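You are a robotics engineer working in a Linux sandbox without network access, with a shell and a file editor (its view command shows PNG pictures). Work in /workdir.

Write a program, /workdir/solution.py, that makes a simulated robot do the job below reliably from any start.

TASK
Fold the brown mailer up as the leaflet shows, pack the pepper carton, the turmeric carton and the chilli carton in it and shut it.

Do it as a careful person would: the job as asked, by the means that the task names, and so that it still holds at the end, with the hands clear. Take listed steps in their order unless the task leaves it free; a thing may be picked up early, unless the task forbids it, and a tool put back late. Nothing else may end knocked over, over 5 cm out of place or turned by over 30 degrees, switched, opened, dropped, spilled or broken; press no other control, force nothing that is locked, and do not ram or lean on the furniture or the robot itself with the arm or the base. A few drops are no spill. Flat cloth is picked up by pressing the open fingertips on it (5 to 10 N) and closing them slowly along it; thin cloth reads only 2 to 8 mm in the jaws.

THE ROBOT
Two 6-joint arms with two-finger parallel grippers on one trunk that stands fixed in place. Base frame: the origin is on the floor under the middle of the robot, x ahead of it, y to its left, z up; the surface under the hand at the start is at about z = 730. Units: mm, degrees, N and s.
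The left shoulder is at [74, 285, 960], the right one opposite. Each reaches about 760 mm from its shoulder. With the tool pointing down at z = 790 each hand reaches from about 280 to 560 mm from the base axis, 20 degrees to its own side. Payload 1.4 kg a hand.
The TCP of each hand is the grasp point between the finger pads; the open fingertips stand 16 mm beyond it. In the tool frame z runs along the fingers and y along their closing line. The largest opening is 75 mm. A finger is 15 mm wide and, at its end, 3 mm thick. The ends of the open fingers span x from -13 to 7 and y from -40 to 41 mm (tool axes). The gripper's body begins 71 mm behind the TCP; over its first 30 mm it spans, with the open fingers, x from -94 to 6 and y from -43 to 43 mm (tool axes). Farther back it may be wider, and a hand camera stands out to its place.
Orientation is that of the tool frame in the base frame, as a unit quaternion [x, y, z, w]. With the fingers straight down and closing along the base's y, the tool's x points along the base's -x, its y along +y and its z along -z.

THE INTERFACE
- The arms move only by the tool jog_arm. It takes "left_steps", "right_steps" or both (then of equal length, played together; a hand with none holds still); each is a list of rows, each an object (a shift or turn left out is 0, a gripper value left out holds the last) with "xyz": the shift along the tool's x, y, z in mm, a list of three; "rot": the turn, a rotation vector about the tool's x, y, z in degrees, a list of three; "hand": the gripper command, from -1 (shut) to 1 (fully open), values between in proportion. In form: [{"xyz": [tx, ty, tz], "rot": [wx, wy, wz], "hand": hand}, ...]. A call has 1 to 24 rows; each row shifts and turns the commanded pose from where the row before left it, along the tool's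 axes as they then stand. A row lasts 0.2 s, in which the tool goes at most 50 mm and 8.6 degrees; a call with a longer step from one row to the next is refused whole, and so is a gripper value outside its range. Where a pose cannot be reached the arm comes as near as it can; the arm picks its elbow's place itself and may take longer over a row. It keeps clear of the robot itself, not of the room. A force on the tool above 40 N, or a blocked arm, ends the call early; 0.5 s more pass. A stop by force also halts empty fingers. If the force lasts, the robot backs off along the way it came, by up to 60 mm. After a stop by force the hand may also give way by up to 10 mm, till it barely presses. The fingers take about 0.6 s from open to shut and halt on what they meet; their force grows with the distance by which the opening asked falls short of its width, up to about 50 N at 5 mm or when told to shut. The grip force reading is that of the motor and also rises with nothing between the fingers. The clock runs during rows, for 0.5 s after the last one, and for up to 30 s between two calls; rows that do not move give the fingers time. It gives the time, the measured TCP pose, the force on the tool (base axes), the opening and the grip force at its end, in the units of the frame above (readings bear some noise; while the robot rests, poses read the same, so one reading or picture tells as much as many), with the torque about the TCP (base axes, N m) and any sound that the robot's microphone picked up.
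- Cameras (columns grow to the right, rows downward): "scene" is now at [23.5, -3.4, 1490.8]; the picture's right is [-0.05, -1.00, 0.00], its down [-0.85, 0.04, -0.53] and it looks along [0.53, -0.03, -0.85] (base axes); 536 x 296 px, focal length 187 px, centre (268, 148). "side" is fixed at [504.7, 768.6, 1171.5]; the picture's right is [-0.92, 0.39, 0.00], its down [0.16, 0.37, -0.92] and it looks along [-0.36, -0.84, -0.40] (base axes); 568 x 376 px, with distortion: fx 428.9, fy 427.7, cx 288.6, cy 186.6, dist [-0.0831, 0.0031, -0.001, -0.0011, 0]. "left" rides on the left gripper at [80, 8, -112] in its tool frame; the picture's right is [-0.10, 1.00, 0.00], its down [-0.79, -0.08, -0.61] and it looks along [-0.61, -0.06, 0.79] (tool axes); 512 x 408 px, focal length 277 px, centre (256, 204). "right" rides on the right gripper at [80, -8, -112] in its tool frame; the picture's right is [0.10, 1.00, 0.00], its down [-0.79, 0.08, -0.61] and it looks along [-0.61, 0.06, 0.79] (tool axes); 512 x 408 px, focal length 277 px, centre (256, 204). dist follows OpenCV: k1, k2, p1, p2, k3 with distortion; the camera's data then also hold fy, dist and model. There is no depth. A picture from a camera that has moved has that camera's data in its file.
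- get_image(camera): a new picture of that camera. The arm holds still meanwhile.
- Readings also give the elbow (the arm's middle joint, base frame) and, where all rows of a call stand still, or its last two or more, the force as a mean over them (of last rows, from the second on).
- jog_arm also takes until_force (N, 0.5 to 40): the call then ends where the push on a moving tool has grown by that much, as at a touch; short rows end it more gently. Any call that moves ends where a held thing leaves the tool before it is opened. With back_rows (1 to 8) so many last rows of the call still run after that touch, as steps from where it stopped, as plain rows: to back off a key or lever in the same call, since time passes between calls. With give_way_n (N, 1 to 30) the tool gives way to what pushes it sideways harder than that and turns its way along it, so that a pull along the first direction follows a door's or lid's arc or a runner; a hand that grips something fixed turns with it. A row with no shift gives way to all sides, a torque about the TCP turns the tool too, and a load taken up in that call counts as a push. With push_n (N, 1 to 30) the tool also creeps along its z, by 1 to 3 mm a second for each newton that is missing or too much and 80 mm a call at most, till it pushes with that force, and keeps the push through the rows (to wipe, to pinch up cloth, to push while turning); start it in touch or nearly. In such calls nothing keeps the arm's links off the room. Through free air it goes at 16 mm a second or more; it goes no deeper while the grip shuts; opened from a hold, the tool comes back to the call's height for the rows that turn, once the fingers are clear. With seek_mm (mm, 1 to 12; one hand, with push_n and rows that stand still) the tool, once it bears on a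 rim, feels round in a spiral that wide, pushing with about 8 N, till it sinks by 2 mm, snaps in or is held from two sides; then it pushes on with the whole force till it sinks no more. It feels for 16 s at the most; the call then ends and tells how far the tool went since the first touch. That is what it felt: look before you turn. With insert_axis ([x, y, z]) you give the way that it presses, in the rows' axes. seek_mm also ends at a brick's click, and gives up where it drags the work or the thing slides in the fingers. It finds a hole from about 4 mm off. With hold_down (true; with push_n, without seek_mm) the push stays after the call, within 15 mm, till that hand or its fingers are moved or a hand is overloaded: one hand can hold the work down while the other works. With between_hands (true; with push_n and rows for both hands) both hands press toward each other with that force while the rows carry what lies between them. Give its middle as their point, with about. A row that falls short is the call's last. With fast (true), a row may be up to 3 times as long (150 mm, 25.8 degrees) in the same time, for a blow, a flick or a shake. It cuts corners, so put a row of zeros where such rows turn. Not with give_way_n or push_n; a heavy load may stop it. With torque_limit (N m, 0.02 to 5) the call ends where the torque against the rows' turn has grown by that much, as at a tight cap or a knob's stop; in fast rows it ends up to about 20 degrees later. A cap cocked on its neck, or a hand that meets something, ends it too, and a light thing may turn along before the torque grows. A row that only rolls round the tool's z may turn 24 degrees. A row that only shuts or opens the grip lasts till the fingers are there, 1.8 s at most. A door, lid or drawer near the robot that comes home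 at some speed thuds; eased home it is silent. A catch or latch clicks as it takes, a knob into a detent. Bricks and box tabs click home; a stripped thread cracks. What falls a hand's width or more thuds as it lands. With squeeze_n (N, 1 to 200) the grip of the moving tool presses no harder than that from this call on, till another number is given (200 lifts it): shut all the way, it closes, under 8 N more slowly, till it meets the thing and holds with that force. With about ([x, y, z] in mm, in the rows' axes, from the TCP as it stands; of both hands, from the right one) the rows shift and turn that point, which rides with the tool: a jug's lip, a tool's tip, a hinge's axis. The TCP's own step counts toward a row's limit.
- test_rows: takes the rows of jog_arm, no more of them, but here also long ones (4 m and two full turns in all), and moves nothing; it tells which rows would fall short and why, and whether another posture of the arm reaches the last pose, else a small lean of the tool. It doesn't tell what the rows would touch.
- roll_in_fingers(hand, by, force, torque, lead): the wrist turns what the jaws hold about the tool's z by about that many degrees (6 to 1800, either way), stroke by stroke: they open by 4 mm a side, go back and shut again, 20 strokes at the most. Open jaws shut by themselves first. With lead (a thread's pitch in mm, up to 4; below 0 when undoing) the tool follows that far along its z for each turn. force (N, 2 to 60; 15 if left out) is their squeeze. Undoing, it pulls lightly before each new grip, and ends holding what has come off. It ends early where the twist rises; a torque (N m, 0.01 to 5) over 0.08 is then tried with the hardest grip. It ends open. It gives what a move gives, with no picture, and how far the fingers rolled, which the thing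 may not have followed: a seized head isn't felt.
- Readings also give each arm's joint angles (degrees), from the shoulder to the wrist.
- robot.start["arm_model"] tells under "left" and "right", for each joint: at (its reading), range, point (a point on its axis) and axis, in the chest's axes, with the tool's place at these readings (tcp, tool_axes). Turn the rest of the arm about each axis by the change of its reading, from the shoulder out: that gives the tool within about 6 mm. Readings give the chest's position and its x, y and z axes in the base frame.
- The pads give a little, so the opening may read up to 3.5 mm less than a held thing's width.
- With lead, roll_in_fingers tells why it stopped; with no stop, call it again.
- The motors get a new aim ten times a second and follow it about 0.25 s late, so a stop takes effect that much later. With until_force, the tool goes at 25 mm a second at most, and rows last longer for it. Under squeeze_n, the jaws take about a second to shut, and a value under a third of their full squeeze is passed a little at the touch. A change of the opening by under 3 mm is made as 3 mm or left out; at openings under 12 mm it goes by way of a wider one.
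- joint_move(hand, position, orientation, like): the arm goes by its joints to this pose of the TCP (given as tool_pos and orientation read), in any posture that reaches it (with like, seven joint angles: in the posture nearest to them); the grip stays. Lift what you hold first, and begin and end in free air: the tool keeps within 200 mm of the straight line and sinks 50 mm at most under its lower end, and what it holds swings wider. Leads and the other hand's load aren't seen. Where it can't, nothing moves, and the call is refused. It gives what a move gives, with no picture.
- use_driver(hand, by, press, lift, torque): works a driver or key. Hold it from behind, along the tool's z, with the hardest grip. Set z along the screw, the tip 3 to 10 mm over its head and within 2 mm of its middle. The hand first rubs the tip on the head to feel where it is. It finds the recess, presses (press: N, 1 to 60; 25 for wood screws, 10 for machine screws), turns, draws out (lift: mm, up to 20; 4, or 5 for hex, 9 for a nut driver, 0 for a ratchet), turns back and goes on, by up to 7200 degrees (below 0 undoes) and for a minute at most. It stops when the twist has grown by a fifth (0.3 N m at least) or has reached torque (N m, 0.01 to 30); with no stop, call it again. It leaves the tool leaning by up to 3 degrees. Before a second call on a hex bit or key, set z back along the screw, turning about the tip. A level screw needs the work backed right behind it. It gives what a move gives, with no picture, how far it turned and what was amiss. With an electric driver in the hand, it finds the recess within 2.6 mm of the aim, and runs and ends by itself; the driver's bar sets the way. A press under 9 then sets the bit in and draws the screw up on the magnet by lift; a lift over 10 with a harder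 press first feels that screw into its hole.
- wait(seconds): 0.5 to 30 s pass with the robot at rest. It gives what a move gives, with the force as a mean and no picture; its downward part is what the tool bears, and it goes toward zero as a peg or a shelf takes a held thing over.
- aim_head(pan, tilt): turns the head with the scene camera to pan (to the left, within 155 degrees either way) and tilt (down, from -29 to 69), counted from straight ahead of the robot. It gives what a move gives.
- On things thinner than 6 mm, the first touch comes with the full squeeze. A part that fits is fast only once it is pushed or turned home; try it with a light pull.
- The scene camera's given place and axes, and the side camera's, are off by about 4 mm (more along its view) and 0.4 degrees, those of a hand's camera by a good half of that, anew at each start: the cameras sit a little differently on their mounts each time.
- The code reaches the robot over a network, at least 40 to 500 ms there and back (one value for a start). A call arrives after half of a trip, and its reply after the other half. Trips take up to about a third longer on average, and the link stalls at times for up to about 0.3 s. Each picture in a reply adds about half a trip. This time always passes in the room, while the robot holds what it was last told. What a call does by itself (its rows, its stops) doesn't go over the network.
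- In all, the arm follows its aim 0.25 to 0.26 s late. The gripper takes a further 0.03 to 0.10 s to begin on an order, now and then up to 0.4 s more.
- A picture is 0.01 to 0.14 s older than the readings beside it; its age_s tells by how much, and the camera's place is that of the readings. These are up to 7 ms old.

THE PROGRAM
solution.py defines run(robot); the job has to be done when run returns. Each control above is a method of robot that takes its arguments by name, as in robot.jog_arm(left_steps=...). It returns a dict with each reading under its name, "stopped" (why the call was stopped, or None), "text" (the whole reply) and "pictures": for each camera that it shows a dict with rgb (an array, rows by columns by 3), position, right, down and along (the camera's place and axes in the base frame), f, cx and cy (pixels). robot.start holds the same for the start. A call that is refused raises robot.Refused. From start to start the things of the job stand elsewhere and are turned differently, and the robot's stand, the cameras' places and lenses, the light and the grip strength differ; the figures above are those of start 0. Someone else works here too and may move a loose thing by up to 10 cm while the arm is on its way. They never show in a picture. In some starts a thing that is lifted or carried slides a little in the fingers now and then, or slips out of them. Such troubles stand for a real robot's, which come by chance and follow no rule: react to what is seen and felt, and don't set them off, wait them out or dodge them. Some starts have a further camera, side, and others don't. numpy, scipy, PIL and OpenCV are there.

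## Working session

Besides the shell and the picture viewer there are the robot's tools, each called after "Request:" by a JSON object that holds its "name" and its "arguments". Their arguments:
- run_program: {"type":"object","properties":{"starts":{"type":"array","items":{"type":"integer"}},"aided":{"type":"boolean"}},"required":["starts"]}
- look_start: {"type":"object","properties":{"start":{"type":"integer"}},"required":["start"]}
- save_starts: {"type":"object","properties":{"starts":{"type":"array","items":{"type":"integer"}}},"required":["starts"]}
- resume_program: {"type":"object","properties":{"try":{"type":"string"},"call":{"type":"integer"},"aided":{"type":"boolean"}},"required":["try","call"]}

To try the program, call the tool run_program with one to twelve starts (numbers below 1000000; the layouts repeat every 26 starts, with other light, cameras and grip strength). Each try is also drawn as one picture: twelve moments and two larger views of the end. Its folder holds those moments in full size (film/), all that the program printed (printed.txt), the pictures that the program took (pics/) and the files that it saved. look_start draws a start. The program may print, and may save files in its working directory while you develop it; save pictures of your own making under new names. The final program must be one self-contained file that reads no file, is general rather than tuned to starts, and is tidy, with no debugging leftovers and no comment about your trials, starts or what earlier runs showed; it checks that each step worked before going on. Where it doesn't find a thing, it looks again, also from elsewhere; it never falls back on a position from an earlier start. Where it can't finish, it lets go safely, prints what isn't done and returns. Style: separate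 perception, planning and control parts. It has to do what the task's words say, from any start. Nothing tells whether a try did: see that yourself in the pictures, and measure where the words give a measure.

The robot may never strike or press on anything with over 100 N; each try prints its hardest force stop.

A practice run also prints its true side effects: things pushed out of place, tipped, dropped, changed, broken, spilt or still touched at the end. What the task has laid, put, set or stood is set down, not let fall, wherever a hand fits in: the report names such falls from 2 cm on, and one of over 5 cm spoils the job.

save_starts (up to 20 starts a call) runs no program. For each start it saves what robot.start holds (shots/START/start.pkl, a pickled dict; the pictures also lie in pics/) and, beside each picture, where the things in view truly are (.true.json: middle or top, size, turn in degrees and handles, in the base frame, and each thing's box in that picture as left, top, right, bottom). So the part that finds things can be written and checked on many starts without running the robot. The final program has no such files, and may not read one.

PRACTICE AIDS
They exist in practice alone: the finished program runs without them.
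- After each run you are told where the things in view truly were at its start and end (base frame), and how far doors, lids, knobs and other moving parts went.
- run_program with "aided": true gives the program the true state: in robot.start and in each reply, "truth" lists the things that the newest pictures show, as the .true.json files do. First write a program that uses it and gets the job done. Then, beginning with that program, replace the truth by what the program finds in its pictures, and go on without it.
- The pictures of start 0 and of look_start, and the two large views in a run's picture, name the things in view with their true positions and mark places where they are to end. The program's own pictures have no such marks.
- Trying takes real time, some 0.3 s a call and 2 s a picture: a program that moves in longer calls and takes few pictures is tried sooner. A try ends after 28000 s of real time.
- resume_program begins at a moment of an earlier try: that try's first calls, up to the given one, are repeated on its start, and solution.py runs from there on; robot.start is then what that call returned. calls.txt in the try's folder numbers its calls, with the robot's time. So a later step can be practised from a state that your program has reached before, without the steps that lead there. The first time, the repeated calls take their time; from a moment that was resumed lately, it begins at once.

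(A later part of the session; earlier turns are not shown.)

```bash
cd /workdir; ls runs/069_start1058 runs/069_start1058/pics | head -120 | tr '\n' ' '; echo; cut -c1-150 runs/069_start1058/calls.txt | sed -n 95,215p
```

```text
runs/069_start1058: calls.txt film film.png pics printed.txt solution.py  runs/069_start1058/pics: 000_left.json 000_left.png 000_right.json 000_right.png 000_scene.json 000_scene.png 000_side.json 000_side.png 003_scene.json 003_scene.png 004_right.json 004_right.png 005_left.json 005_left.png 008_right.json 008_right.png 009_left.json 009_left.png 011_right.json 011_right.png 012_left.json 012_left.png 015_left.json 015_left.png 022_left.json 022_left.png 040_right.json 040_right.png 041_left.json 041_left.png 055_right.json 055_right.png 056_left.json 056_left.png 058_right.json 058_right.png 059_left.json 059_left.png 062_right.json 062_right.png 063_left.json 063_left.png 066_right.json 066_right.png 067_left.json 067_left.png 069_right.json 069_right.png 070_left.json 070_left.png 073_right.json 073_right.png 074_left.json 074_left.png 077_right.json 077_right.png 078_left.json 078_left.png 088_right.json 088_right.png 089_left.json 089_left.png 095_right.json 095_right.png 098_right.json 098_right.png 106_right.json 106_right.png 112_right.json 112_right.png 113_left.json 113_left.png 125_right.json 125_right.png 126_left.json 126_left.png 133_left.json 133_left.png 135_left.json 135_left.png 142_left.json 142_left.png 144_left.json 144_left.png 150_left.json 150_left.png 152_left.json 152_left.png 160_right.json 160_right.png 162_right.json 162_right.png 168_right.json 168_right.png 170_right.json 170_right.png 176_right.json 176_right.png 178_right.json 178_right.png 186_right.json 186_right.png 188_right.json 188_right.png 218_right.json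 218_right.png 219_left.json 219_left.png 226_left.json 226_left.png 228_left.json 
95 161.9 s jog_arm
96 164.2 s jog_arm
97 169.9 s wait
98 173.6 s jog_arm
99 175.0 s jog_arm
100 178.9 s jog_arm
101 179.1 s get_image
102 179.3 s get_image
103 185.2 s jog_arm
104 188.1 s jog_arm
105 188.9 s jog_arm
106 189.8 s jog_arm
107 191.4 s jog_arm
108 191.6 s get_image
109 193.7 s jog_arm
110 193.8 s get_image
111 198.2 s jog_arm
112 202.5 s jog_arm
113 204.4 s jog_arm
114 208.9 s jog_arm
115 209.1 s get_image
116 211.2 s jog_arm
117 211.3 s get_image
118 214.1 s jog_arm
119 218.3 s jog_arm
120 220.2 s jog_arm
121 222.4 s jog_arm
122 222.6 s get_image
123 224.6 s jog_arm
124 224.8 s get_image
125 227.4 s jog_arm
126 229.9 s jog_arm
127 232.6 s jog_arm
128 233.4 s jog_arm
129 234.3 s jog_arm
130 235.8 s jog_arm
131 236.0 s get_image
132 238.1 s jog_arm
133 238.3 s get_image
134 242.5 s jog_arm
135 246.8 s jog_arm
136 248.7 s jog_arm
137 253.2 s jog_arm
138 253.3 s get_image
139 255.5 s jog_arm
140 255.6 s get_image
141 258.4 s jog_arm
142 262.7 s jog_arm
143 264.6 s jog_arm
144 266.9 s jog_arm
145 267.1 s get_image
146 269.3 s jog_arm
147 269.5 s get_image
148 272.1 s jog_arm
149 276.0 s jog_arm
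150 277.5 s jog_arm
151 281.1 s wait
152 284.0 s jog_arm
153 287.7 s jog_arm
154 287.9 s get_image
155 290.0 s jog_arm
156 290.2 s get_image
157 295.0 s jog_arm
158 298.3 s jog_arm
159 301.8 s jog_arm
160 304.7 s jog_arm
161 306.8 s jog_arm
162 308.7 s jog_arm
163 310.6 s jog_arm
164 311.8 s jog_arm
165 312.9 s jog_arm
166 314.0 s jog_arm
167 315.1 s jog_arm
168 316.9 s jog_arm
169 318.2 s jog_arm
170 319.3 s jog_arm
171 320.4 s jog_arm
172 322.5 s jog_arm
173 323.8 s jog_arm
174 324.8 s jog_arm
175 325.9 s jog_arm
176 327.0 s jog_arm
177 328.6 s jog_arm
178 329.9 s jog_arm
179 331.0 s jog_arm
180 332.6 s jog_arm
181 334.3 s jog_arm
182 336.9 s jog_arm
183 337.1 s get_image
184 337.3 s get_image
185 351.5 s jog_arm
186 354.4 s jog_arm
187 357.2 s jog_arm
188 358.1 s jog_arm
189 359.6 s jog_arm
190 359.7 s get_image
191 361.9 s jog_arm
192 362.0 s get_image
193 366.7 s jog_arm
194 370.0 s jog_arm
195 373.5 s jog_arm
196 376.4 s jog_arm
197 378.5 s jog_arm
198 380.4 s jog_arm
199 382.3 s jog_arm
200 383.5 s jog_arm
201 384.6 s jog_arm
202 386.2 s jog_arm
203 387.2 s jog_arm
204 389.1 s jog_arm
205 390.4 s jog_arm
206 391.5 s jog_arm
207 392.6 s jog_arm
208 394.6 s jog_arm
209 395.9 s jog_arm
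210 397.0 s jog_arm
211 398.0 s jog_arm
212 399.1 s jog_arm
213 401.1 s jog_arm
214 402.8 s jog_arm
215 405.4 s jog_arm
```

```bash
cd /workdir; sed -n 1806,2440p solution.py
```

```text
class Worker:
    """The moves and looks that all steps are made of."""
    FLAT_VIEWS = [((62, 40, 0), (8, -12), -60, 310), ((95, 40, 0), (5, -14), 0, 270), ((62, 40, 0), (20, 10), -90, 240),
                  ((62, 40, 0), (45, -5), -90, 260), ((62, 40, 0), (12, -33), -96, 250), ((62, 40, 0), (35, 0), -140, 260),
                  ((62, 40, 0), (32, 0), 0, 250)]
    BOX_VIEWS = [((40, 15, 45), (14, -20), -55, 300), ((30, 15, 45), (42, -8), -20, 290), ((35, 15, 45), (16, -36), -96, 290),
                 ((45, 15, 45), (45, -8), -90, 290)]
    HIGH_VIEW = ((60, 10, 0), (10, -14), -55, 420)

    def __init__(self, robot):
        self.robot, self.world, self.driver = robot, World(), Driver(robot)
        self.arms, self.move = self.driver.arms, self.driver.move
        self.eyes, self.strokes = Eyes(robot, self.arms, self.world), Strokes(self.world)
        self.router, self.stager = Router(self.arms, self.world), Stager(self.arms, self.world)
        self.holder = self.carried = self.other_folds = None

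    def reach(self, goals):
        goals = {side: self.arms[side].nearest(goal) for side, goal in goals.items()}
        try:
            moves = self.router.plan(goals)
        except NoWay:
            if len(goals) < 2:
                raise
            self.reach({RIGHT: self.stager.at_rest(RIGHT)})
            moves = self.router.plan(goals)
        for paths in moves:
            self.driver.play(paths)
            for side in paths:
                self.arms[side].aim = goals[side]

    def stroke(self, side, keys, speed=60.0, rest=0):
        if min(self.stager.gap({side: key.aim, -side: self.arms[-side].aim}) for key in keys) < 3:
            raise NoWay('the other hand is in the way')
        self.eyes.tracker.loosen(**{crease: 9.0 for key in keys for crease in key.angles})
        aims = [key.aim for key in keys]
        try:
            self.move({side: aims}, speed, rest)
        except Slip:
            if side == self.holder:
                raise
            passed = np.argmin([np.linalg.norm(self.arms[side].where(aim.tip) - aim.point) for aim in aims])
            self.move({side: aims[passed:]}, speed, rest)
        for key in keys:
            self.world.angles.update(key.angles)

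    def bear_down(self, ways):
        """Moves fingertips that press on the card, and sets one deeper or higher if its push is far from the wanted one."""
        self.move(ways, 45, rest=1)
        for _ in range(4):
            lacks = {arm: 1 + arm.force[2] / arm.aim.force[2] for arm in map(self.arms.get, ways)}
            if aims := {arm.side: arm.aim.sunk(np.clip(4 * lack, -2, 3)) for arm, lack in lacks.items() if abs(lack) > 0.6}:
                self.move(aims, 45, rest=1)

    def press(self, side, aim, others=None):
        """One hand presses the card down, while the other may go to its place."""
        self.reach({side: aim.backed(20), **(others or {})})
        self.bear_down({side: [aim.backed(3), aim]})

    def shift(self, side, shifts, through=()):
        """Moves a hand by the first of these shifts that it has room for."""
        aims = [(through[-1] if through else self.arms[side].aim).moved(shift) for shift in shifts]
        self.move({side: [*through, next((aim for aim in aims if self.stager.room(side, aim) > 1.5), aims[-1])]}, 110)

    def withdraw(self, side, way, through=()):
        """Draws a hand back along its fingers, or more upwards where it has to."""
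        along = (through[-1] if through else self.arms[side].aim).R[:, 2]
        self.shift(side, [part * way * unit(lift * Z - along) for part in (1, 0.6, 0.3) for lift in (0, 1, 9)], through)

    def let_go(self, side, opening=30.0):
        arm = self.arms[side]
        if self.holder == side:
            self.holder = None
            self.eyes.tracker.loosen(front=6)
        self.withdraw(side, 50, [arm.aim.backed(0), arm.aim.backed(0).opened(max(opening, arm.aim.opening))])

    def go_to_view(self, view, sides, frame=None):
        """Brings these hands to a viewpoint, and tells which of them got there."""
        frame = level(*self.world.mailer[:2, 3], -90, BOARD_Z) if frame is None else frame
        frame[0, 3] = max(frame[0, 3], 300)
        goals = {side: self.stager.viewpoint(side, frame, *view) for side in sides}
        for some in [sides] + [[side] for side in sides if len(sides) > 1]:
            if self.stager.gap({side: goals[side] if side in some else arm.aim for side, arm in self.arms.items()}) > 20:
                with suppress(NoWay):
                    self.reach({side: goals[side] for side in some})
                    return some
        return []

    def free_hands(self):
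        return [side for side in self.arms if side != self.holder]

    def views(self):
        return self.BOX_VIEWS if self.world.angles['back'] > 30 else self.FLAT_VIEWS[:4]

    def look(self, shift=6.0, turn=3.0, views=None, or_else=None):
        """Looks at the mailer with the free hands, from more viewpoints where the first ones do not bear the model out."""
        tracker, pictures = self.eyes.tracker, []
        tracker.loosen(shift, turn, **{name: 9 if name in (or_else or {}) else 1.5 for name in CREASES})
        for view in views or self.views():
            pictures = (pictures + [self.eyes.picture(side) for side in self.go_to_view(view, self.free_hands())])[-2:]
            if len(pictures) > 1:
                if tracker.update(pictures, False, or_else):
                    return pictures
                tracker.loosen(6, 3)
                if tracker.update(pictures, True, or_else):
                    return pictures
        raise Trouble('the mailer is not where it was')

    def calibrate(self, views):
        """Looks at the resting mailer from several postures, to learn where the hands truly are."""
        pictures = []
        for view in views:
            taken = [self.eyes.picture(side) for side in self.go_to_view(view, self.free_hands())]
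            pictures += [picture for picture in taken if self.eyes.tracker.update([picture])]
        if len({picture.arm.side for picture in pictures}) < 2:
            raise Trouble('the hands do not see the mailer')
        return pictures

    def survey(self):
        """Finds the mailer from the head, with the hands out of the way."""
        self.reach({side: self.stager.aside(side) for side in self.arms})
        for pan, tilt in ((0, 58), (-20, 50), (20, 66)):
            self.robot.aim_head(pan=pan, tilt=tilt)
            scene = self.eyes.picture()
            if (self.eyes.find_blank if self.world.angles['back'] < 30 else self.eyes.find_mailer)(scene):
                return scene
        raise Trouble('the mailer is not found')

    def recover(self):
        """Frees the hands and finds the mailer again, from high above it or from the head."""
        for ask_head in (False, True, True):
            try:
                self.clear_hands()
                if ask_head:
                    self.survey()
                self.look(12, 6, [self.HIGH_VIEW], self.other_folds)
                return self.look(3, 2)
            except Trouble as trouble:
                print(f'While looking again: {trouble}.')
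        raise Failure('the mailer is not found again')

    def clear_hands(self):
        """Sets down what is carried, lets go and lifts both hands over all that may stand on the board."""
        if self.carried:
            (side, aim), self.carried = self.carried, None
            if self.arms[side].width > 34:
                self.reach({side: aim.moved(72 * Z)})
                self.move({side: aim.backed(0)}, 60)
        for side in sorted(self.arms, key=lambda side: side == self.holder):
            arm = self.arms[side]
            arm.carry()
            if self.stager.room(side, arm.aim, self.world.obstacles()) < 25 or arm.where(TIP)[2] < BOARD_Z + 70:
                with suppress(Trouble):
                    self.let_go(side, 45 if side == self.holder or arm.width > 0.6 else 0)
        self.holder = None
        for side, arm in self.arms.items():
            if (rise := BOARD_Z + 200 - arm.where(TIP)[2]) > 10:
                with suppress(Trouble):
                    self.shift(side, [part * rise * (Z - side * out * Y) for part in (1, 0.7, 0.4) for out in (0.3, 0)])

    def give_up(self):
        try:
            self.clear_hands()
        except (Trouble, self.robot.Refused) as trouble:
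            print(f'The hands are not clear: {trouble}.')

    def ensure(self, what, done, action, tries=3):
        """Acts until the pictures show that a step is done."""
        for _ in range(tries):
            if done():
                return
            try:
                action()
            except Trouble as trouble:
                print(f'While {what}: {trouble}.')
                self.recover()
        if not done():
            raise Failure(f'{what} did not work')


Step = namedtuple('Step', 'what done action tries', defaults=[3])


class Job(Worker):
    """The steps of the leaflet, in their order."""
    LEANING_SLOPE, LID_SLOPE, TUCK_SLOPE, TUCK_GRIP = 73.0, 94.0, 118.0, 26.0
    SPRUNG_LID = dict(lid=46.0, tuck=58.0, wingL=92.0, wingR=100.0)

    def __init__(self, robot):
        super().__init__(robot)
        world, self.row_closed = self.world, False
        self.to_do = [
            Step('looking for the blank', self.eyes.tracker.knows_arms, self.first_look),
            Step('folding the front wall up', lambda: world.angles['front'] > 55, self.fold_front),
            Step('lifting the lid', lambda: world.angles['back'] > 35, self.lift_lid),
            Step('folding the back wall up', lambda: world.angles['back'] > 68, self.fold_back),
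            *(self.ears_step(side) for side in (LEFT, RIGHT)),
            *(self.wall_step(side) for side in (RIGHT, LEFT)),
            *(self.carton_step(name) for name in CartonFinder.COLOURS),
            Step('pushing the cartons together', lambda: self.row_closed, self.close_row, 4),
            Step('shutting the lid', self.is_shut, self.shut_lid)]

    def ears_step(self, side):
        return Step(f'folding the {self.arms[side].name} ears in', lambda: not self.open_ears(side), lambda: self.fold_ear(side), 6)

    def wall_step(self, side):
        return Step(f'rolling the {self.arms[side].name} wall in', lambda: self.world.locked(side), lambda: self.roll_side(side), 4)

    def carton_step(self, name):
        return Step(f'packing the {name} carton', lambda: name in self.world.packed, lambda: self.pack(name), 5)

    def work(self):
        while self.to_do:
            self.ensure(*self.to_do[0])
            del self.to_do[0]

    def first_look(self):
        pictures = [self.survey()]
        pictures += [picture for side in self.arms if self.eyes.tracker.update([picture := self.eyes.picture(side)])]
        self.eyes.find_cartons(pictures + self.calibrate(self.FLAT_VIEWS[:2]))

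    def lay_blank(self, goal):
        misses = [np.inf]

        def placed():
            """On its place, or near it and no nearer for the last drag."""
            misses.append(self.stager.miss(goal))
            return misses[-1] < 1 or 0.8 * misses[-2] < misses[-1] < 1.8

        self.ensure('clearing the board', lambda: not self.stager.in_the_way(goal), lambda: self.clear_way(goal), 8)
        self.ensure('laying the blank straight', placed, lambda: self.drag(goal), 12)

    def clear_way(self, goal):
        name = self.stager.in_the_way(goal)[0]
        side = self.stager.nearer_hand(name)
        self.pull_carton(side, name, self.stager.free_spot(side, name, self.stager.taken_ground(goal)))

    def drag(self, goal):
        """Slides the blank under two fingertips. The soft arms trail behind, so they push ahead until they have arrived."""
        end, ways = self.stager.drag(goal)
        self.reach({side: way[0].moved(21 * Z) for side, way in ways.items()})
        self.bear_down({side: [way[0].moved(2 * Z), way[0].pushing(-11 * Z)] for side, way in ways.items()})
        self.bear_down({side: self.strokes.slide(ways[side], arm.aim, 0.5 * arm.force[2]) for side, arm in self.arms.items()})
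        for _ in range(6):
            lags = {side: (way[-1].point - self.arms[side].where()) * [1, 1, 0] for side, way in ways.items()}
            if max(map(np.linalg.norm, lags.values())) < 3:
                break
            self.bear_down({side: self.arms[side].aim.pushing(0.7 * lag / (np.linalg.norm(lag) + 0.1) ** 0.5) for side, lag in lags.items()})
        self.move({side: [replace(arm.aim, force=-11 * Z), ways[side][-1].moved(25 * Z)] for side, arm in self.arms.items()}, 100)
        self.world.mailer = end
        self.look(8, 4)

    def fold_front(self):
        self.lay_blank(self.stager.edge_place())
        if not self.eyes.tracker.knows_arms(closely=True):
            self.calibrate(self.FLAT_VIEWS[1:])
        under, over, away = self.strokes.front_wall()
        self.press(LEFT, self.strokes.press(LEFT, -10, 24, (30, 15), -44), {RIGHT: under[0].aim})
        self.stroke(RIGHT, under[1:], 40)
        self.stroke(RIGHT, over, rest=1)
        self.stroke(RIGHT, away, 100)
        self.withdraw(LEFT, 40)
        self.look()

    def pinch_wall(self, side, u, lean):
        """Takes the front wall between the fingers, follows its edge up and draws the mailer to its work place."""
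        grip, front = self.strokes.wall_grip(side, u, lean), np.radians(self.world.angles['front'])
        slack, drop = 52 * np.cos(front), 52 * (1 - np.sin(front))
        around = grip.moved(-slack / 2 * self.world.mailer[:3, 1] - drop * Z).opened(34 + abs(slack))
        self.reach({side: around.backed(48 + drop), -side: self.stager.at_rest(-side)})
        self.holder = side
        self.move({side: [around, grip]}, rest=2)
        if self.arms[side].width < 0.6:
            raise Trouble('the front wall is not between the fingers')
        place = self.stager.work_place()
        self.move({side: self.strokes.wall_grip(side, u, lean, place)}, 40)
        self.world.mailer = place
        self.eyes.tracker.settle(front=90.0)

    def release_wall(self):
        """Lets the front wall go; it leans out until a side wall holds its ear."""
        if self.holder:
            self.let_go(self.holder, 40)
            self.world.angles['front'] = 86.0 if any(map(self.world.locked, self.arms)) else 68.0

    def hold_wall(self, side):
        """Pinches the front wall, sets the mailer on its work place and holds it down there."""
        if self.holds_wall(side):
            return
        self.release_wall()
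        if self.world.mailer[0, 3] < self.stager.NEAREST:
            self.pinch_wall(side, 40, 15)
            self.release_wall()
            self.look(8, 4)
        self.pinch_wall(side, 49 if self.world.locked(side) else 56, 36)
        self.move({side: replace(self.arms[side].aim, force=-8 * Z)}, 40)
        if self.world.angles['outer' + SUFFIX[-side]] < 25:
            self.eyes.tracker.loosen(**{ear + SUFFIX[-side]: 7 for ear in ('fear', 'bear') if self.world.angles[ear + SUFFIX[-side]] > 30})
< truncated lines 298-345 >
...  self.withdraw(LEFT, 50)
        self.world.angles.update(front=64, bearL=-15, bearR=-15)
        self.eyes.tracker.loosen(front=9, bearL=9, bearR=9)
        self.look(10, 5)

    def open_ears(self, side):
        return [wall for wall in ('back', 'front') if self.world.angles[wall[0] + 'ear' + SUFFIX[side]] < 72]

    def fold_ear(self, side):
        self.hold_wall(-side)
        for wall in self.open_ears(side)[:1]:
            keys, away = self.strokes.ear(side, wall)
            self.reach({side: keys[0].aim.backed(35)})
            self.stroke(side, keys, 70, rest=2)
            self.stroke(side, away, 100)
            self.eyes.tracker.loosen(**{'wing' + SUFFIX[side]: 6})
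            self.look(4, 2.5)
            if wall in self.open_ears(side):
                self.release_wall()

    def stand_back(self, side):
        """Takes the lid, pushes the back wall upright with it and leans it back out of the way."""
        self.hold_wall(-side)
        self.take_lid(side)
        self.world.angles.update(back=90, lid=-5)
        upright, push = self.strokes.lid_grip(side, self.LEANING_SLOPE), 0 if self.world.locked(-side) else 6
        self.move({side: [upright, replace(upright, force=self.world.mailer[:3, :3] @ [0, -push, -3])]}, 40)
        self.driver.wait(3)
        self.move({side: [upright, upright.opened(40), upright.opened(40).backed(90)]}, 70)
        self.world.angles['wing' + SUFFIX[side]] = 6
        self.eyes.tracker.loosen(back=6 * bool(push), lid=9, wingR=6, wingL=6)
        self.look(3, 2)

    def roll_side(self, side):
        strokes, angles = self.strokes, self.world.angles
        self.hold_wall(-side)
        if angles['outer' + SUFFIX[side]] < 25:
            self.ensure(*self.ears_step(side))
        self.ensure('standing the back wall up', lambda: self.world.free_to_roll(side), lambda: self.stand_back(side))
        self.hold_wall(-side)
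        held, (under, roll, shut) = self.arms[-side].aim, strokes.side_wall(side)
        if angles['outer' + SUFFIX[side]] > 25:
            over = strokes.over_wall(side)
            self.reach({side: over[0].aim})
            self.stroke(side, over[1:] + roll[-1:])
        else:
            self.reach({side: under[0]})
            tipping = [strokes.tipped(held, -side, 8)] * 2 + [held.backed(0), held]
            self.move({side: under[1:] + [roll[0].aim, roll[1].aim], -side: tipping}, 50)
            self.stroke(side, roll[2:], 70)
        self.stroke(side, shut, 40, rest=1)
        self.release_wall()
        self.shift(-side, [side * way * Y + 10 * Z for way in (110, 80, 55)])
        clicked = self.latch_wall(side)
        self.eyes.tracker.loosen(wingR=9, wingL=9, back=9)
        self.look(10, 5)
        if clicked and self.world.locked(side):
            folds = dict(outer=89.5, top=87, inner=93, fear=89.5, bear=89.5)
            self.eyes.tracker.settle(**{name + SUFFIX[side]: angle for name, angle in folds.items()})
            self.eyes.tracker.settle(**{wall: 89.5 for wall in ('front', 'back') if angles[wall] > 78})

    def latch_wall(self, side):
        """Shutting the tilted fingers lifts a side wall's tab over the base; tilting them on pushes it into its slot, with a click."""
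        clamp, self.holder = self.strokes.wall_clamp, side
        self.driver.sounds()
        for first in (10, 14, 8, 18):
            self.move({side: [clamp(side, first, 30), clamp(side, first)]}, rest=2)
            for tilt in range(first + 8, 27, 4) if self.arms[side].width < 6 + 0.65 * first else ():
                if 'click' not in self.driver.heard:
                    self.move({side: clamp(side, tilt, force=(2, 0, -8))}, rest=1)
            self.move({side: self.arms[side].aim.backed(0).opened(30)}, 80)
            if clicked := 'click' in self.driver.sounds():
                break
        self.move({side: clamp(side, 0, 27).moved(side * 8 * self.world.mailer[:3, 0])}, 80)
        self.let_go(side)
        return clicked

    def see_carton(self, side, name):
        """Looks for a carton with one hand from where it is, then from above its last place, then from the head.

        One that stands on its edge is laid flat again."""
        if self.eyes.find_cartons([self.eyes.picture(side)], [name]).get(name, 99) < 3:
            return
        if name in self.world.cartons:
            place = self.world.cartons[name][:2, 3]
            for lean in (-15, -40, 15):
                if self.go_to_view(((0, 0, 10), (0, lean), -90, 290), [side], self.stager.facing(side, place)):
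                    picture = self.eyes.picture(side)
                    if (doubt := self.eyes.find_cartons([picture], [name]).get(name, 99)) < 6:
                        return
                    if doubt > 15 and self.eyes.find_on_edge(picture, name):
                        self.sweep(side, name, *self.stager.carton_topple(side, name))
                        place = self.world.cartons[name][:2, 3]
        self.world.note_carton(name)
        self.eyes.find_cartons([self.survey()] + [self.eyes.picture(side) for side in self.arms], [name])
        if name not in self.world.cartons:
            raise Trouble(f'the {name} carton is not found on the board')

    def still_there(self, side, name):
        expected = self.world.cartons[name][:3, 3].copy()
        self.see_carton(side, name)
        return np.linalg.norm(self.world.cartons[name][:3, 3] - expected) < 25

    def pull_carton(self, side, name, goal):
        """Draws a carton over the board towards a goal."""
        first, *_ = self.stager.carton_pull(side, name, goal)
        self.reach({side: self.stager.hovering(first), -side: self.stager.at_rest(-side)})
        if self.still_there(side, name):
            self.sweep(side, name, *self.stager.carton_pull(side, name, goal))
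            self.see_carton(side, name)

    def sweep(self, side, name, first, last, end):
        """The fingertips come down at a carton, take it along to its end place and lift off."""
        self.reach({side: first.moved(25 * Z)})
        self.move({side: first}, 50, rest=1)
        self.move({side: [first.towards(last, 0.2)]}, 40)
        self.move({side: last}, 70, rest=1)
        off = last.moved(6 * unit(first.point - last.point))
        self.move({side: [off.moved(8 * Z), off.moved(25 * Z), self.stager.hovering(off)]}, 100)
        self.world.cartons[name][:2, 3] = end

    def take_carton(self, name):
        """Grips a carton across its width, after drawing it to where that can be done. Gives the hand and its lean."""
        if name not in self.world.cartons:
            self.see_carton(RIGHT, name)
        for _ in range(12):
            side = self.stager.nearer_hand(name)
            self.reach({-side: self.stager.at_rest(-side)})
            if not (grip := self.stager.carton_grip(side, name)):
                self.pull_carton(side, name, self.stager.free_spot(side, name))
                continue
            self.reach({side: grip[1].moved(45 * Z)})
            if self.still_there(side, name) and (grip := self.stager.carton_grip(side, name)):
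                lean, aim = grip
                self.reach({side: aim.moved(25 * Z)})
                touching = replace(aim, force=-2.5 * Z)
                self.move({side: [aim.moved(9 * Z), aim.moved(4.5 * Z), aim, touching, touching.opened(30)]}, rest=2)
                if abs(self.arms[side].width - 38.5) > 3:
                    raise Trouble(f'the {name} carton is not between the fingers')
                return side, lean
        raise Failure(f'the {name} carton cannot be taken')

    def pack(self, name):
        self.square_up()
        side, lean = self.take_carton(name)
        arm, tracker = self.arms[side], self.eyes.tracker
        self.world.note_carton(name)
        self.holder, self.carried = side, (side, arm.aim)
        self.move({side: arm.aim.moved(72 * Z)}, 100)
        arm.carry(self.stager.held_carton(lean))
        self.reach({side: self.stager.carton_place(side, lean)[0].moved(-35 * self.world.mailer[:3, 1])})
        tracker.loosen(3, 1.5)
        if not tracker.update([self.eyes.picture(side)]):
            self.look()
        home = self.lower_carton(side, lean)
        self.move({side: home}, 40, rest=1)
        self.holder = self.carried = None
        arm.carry()
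        aside = self.world.mailer[:3, 0] / 3
        self.move({side: [home.moved(max(width - 40, 0) * aside).opened(width) for width in (34, 34, 37, 37, 41, 41, 45)]}, rest=2)
        if len(self.world.packed) == 1:
            self.move({side: [arm.aim.backed(44), *self.stager.carton_shove(side)]}, 50)
        self.shift(side, [70 * Z, 50 * Z])
        self.see_packed(name)

    def lower_carton(self, side, lean):
        """Lowers the carried carton to the mailer's floor, a little to one side if it lands on something."""
        for nudge in (0, 3.5, -3.5):
            over, down, home = self.stager.carton_place(side, lean, nudge)
            self.reach({side: over})
            self.move({side: [down.towards(over, 0.25), down]}, 50, rest=1)
            if self.arms[side].where()[2] < down.point[2] + 4.5:
                return home
            self.move({side: over}, 80)
        raise Trouble('the carton does not go down')

    def see_packed(self, name):
        """Looks into the mailer, from more viewpoints if the first do not show a carton."""
        for first in range(len(self.BOX_VIEWS)):
            pictures = self.look(4, 2, self.BOX_VIEWS[first:] + self.BOX_VIEWS[:first])
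            if name in self.eyes.find_cartons(pictures, [name], 14):
                return

    def close_row(self):
        """Pushes the cartons together from both side walls, to make room for the lid's wings.

        A finger that lands on a carton drags it off the wall instead, and has to come again."""
        finger, heights = self.strokes.row_finger, dict.fromkeys(self.arms, 23)
        self.reach({side: finger(side, 68, 32).backed(55) for side in self.arms})
        self.move({side: [finger(side, 68, 32), finger(side, 80, 28)] for side in self.arms})
        for _ in range(3):
            heights = {side: z if self.arms[side].bears_down() else z - 4 for side, z in heights.items()}
            self.move({side: finger(side, 80, z, push=3) for side, z in heights.items()}, 40, rest=1)
        landed = any(arm.bears_down() for arm in self.arms.values())
        ways = {side: self.strokes.row_squeeze(side, z) for side, z in heights.items()}
        self.move({side: squeeze for side, (squeeze, _) in ways.items()}, 30, rest=2)
        span = np.linalg.norm(self.arms[LEFT].where() - self.arms[RIGHT].where())
        self.move({side: away for side, (_, away) in ways.items()}, 80)
        self.eyes.find_cartons(self.look(4, 2), doubt=5)
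        self.row_closed = not landed and span < 3 * CARTON[0] + 24 and len(self.world.packed) == len(CartonFinder.COLOURS)

    def is_shut(self):
        return self.world.lid_slope() > 172

    def take_lid(self, side, others=None):
        strokes, slope = self.strokes, self.world.lid_slope()
        grip = replace(strokes.lid_grip(side, slope, 60), R=strokes.lid_grip(side, max(slope, 72)).R)
        self.reach({side: grip.backed(90), **(others or {})})
        self.move({side: [grip, strokes.lid_grip(side, max(slope, 76), 12), strokes.lid_grip(side, max(slope, 78))]}, 70, rest=2)
        if self.arms[side].width < 0.6:
            raise Trouble('the lid is not between the fingers')

    def tilt_lid(self, slope):
        self.world.mailer = self.stager.work_place()
        self.stroke(self.holder, [Key(self.strokes.lid_grip(self.holder, slope), {'lid': slope - self.world.angles['back']})], 50)

    def release_lid(self, side, slope):
        self.move({side: self.strokes.lid_release(side, slope)}, 70)
        wing = 'wing' + SUFFIX[side]
        self.world.angles[wing] = min(self.world.angles[wing], 98)

    def fold_wing(self, side):
        self.look()
        slope = self.world.lid_slope()
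        keys = self.strokes.wing(side, slope)
        self.reach({side: keys[0].aim.backed(30)})
        self.stroke(side, keys[:4], 70)
        self.stroke(side, keys[4:], 50, rest=2)
        if self.arms[side].width > 9:
            raise Trouble('the wing does not fold flat')
        return slope

    def shut_lid(self):
        self.fold_wings()
        self.other_folds = self.SPRUNG_LID
        self.fold_tuck()
        strokes = self.strokes
        self.stroke(LEFT, [strokes.tuck(LEFT, slope, 118, self.TUCK_GRIP, lean) for slope, lean in ((132, 12), (144, 22), (157, 30))], 40)
        self.stroke(LEFT, [strokes.lid_top(LEFT, *key) for key in ((159, 36, 10, 2), (165, 50, 0, 2), (183, 50, -5, 8))], 40, rest=2)
        self.withdraw(LEFT, 115)
        self.world.angles['lid'] = 90
        self.look(8, 4, or_else=self.SPRUNG_LID)

    def fold_wings(self):
        """The left hand steadies the lid while the right one folds its wing; that one then holds the lid by it."""
        if self.world.lid_slope() > 112 or self.world.angles['wingL'] > 45:
            keys = self.strokes.lid_prop(LEFT, self.TUCK_SLOPE + 2)
            self.reach({LEFT: keys[0].aim.backed(60), RIGHT: self.stager.at_rest(RIGHT)})
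            self.holder = LEFT
            self.stroke(LEFT, keys)
            self.fold_wing(RIGHT)
            self.withdraw(LEFT, 80)
        else:
            self.square_up()
            self.take_lid(LEFT, {RIGHT: self.stager.at_rest(RIGHT)})
            self.holder = LEFT
            self.tilt_lid(self.LID_SLOPE)
            self.release_lid(LEFT, self.fold_wing(RIGHT))
        self.holder = RIGHT
        for _ in range(3):
            if self.world.angles['wingL'] < 84:
                self.tilt_lid(self.LID_SLOPE)
                self.release_lid(LEFT, self.fold_wing(LEFT))
            self.tilt_lid(self.TUCK_SLOPE)
            self.look(8, 4)
            if self.world.angles['wingL'] >= 84:
                return
        raise Trouble('the left wing does not stay in')

    def fold_tuck(self):
        """Folds the tuck far enough to go in behind the front wall, but no farther: its spring holds the lid shut."""
        slope = self.world.lid_slope()
        tuck = partial(self.strokes.tuck, LEFT, slope)
        self.reach({LEFT: tuck(-35, 44).aim})
        self.stroke(LEFT, [tuck(angle, 44, push=push) for angle, push in ((0, 0), (35, 2), (65, 3), (95, 4.5), (118, 5))])
        for opening in (34, 30, self.TUCK_GRIP):
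            self.stroke(LEFT, [tuck(118, opening, push=4)], rest=2)
        self.stroke(LEFT, [tuck(118, self.TUCK_GRIP)])
        self.release_lid(RIGHT, slope)
        self.holder = None
        self.reach({RIGHT: self.stager.at_rest(RIGHT)})


def run(robot):
    job = Job(robot)
    try:
        job.work()
    except Exception as failure:
        print(f'Stopped: {failure}.')
        print(f"Not done: {', '.join(step.what for step in job.to_do)}.")
        job.give_up()
```

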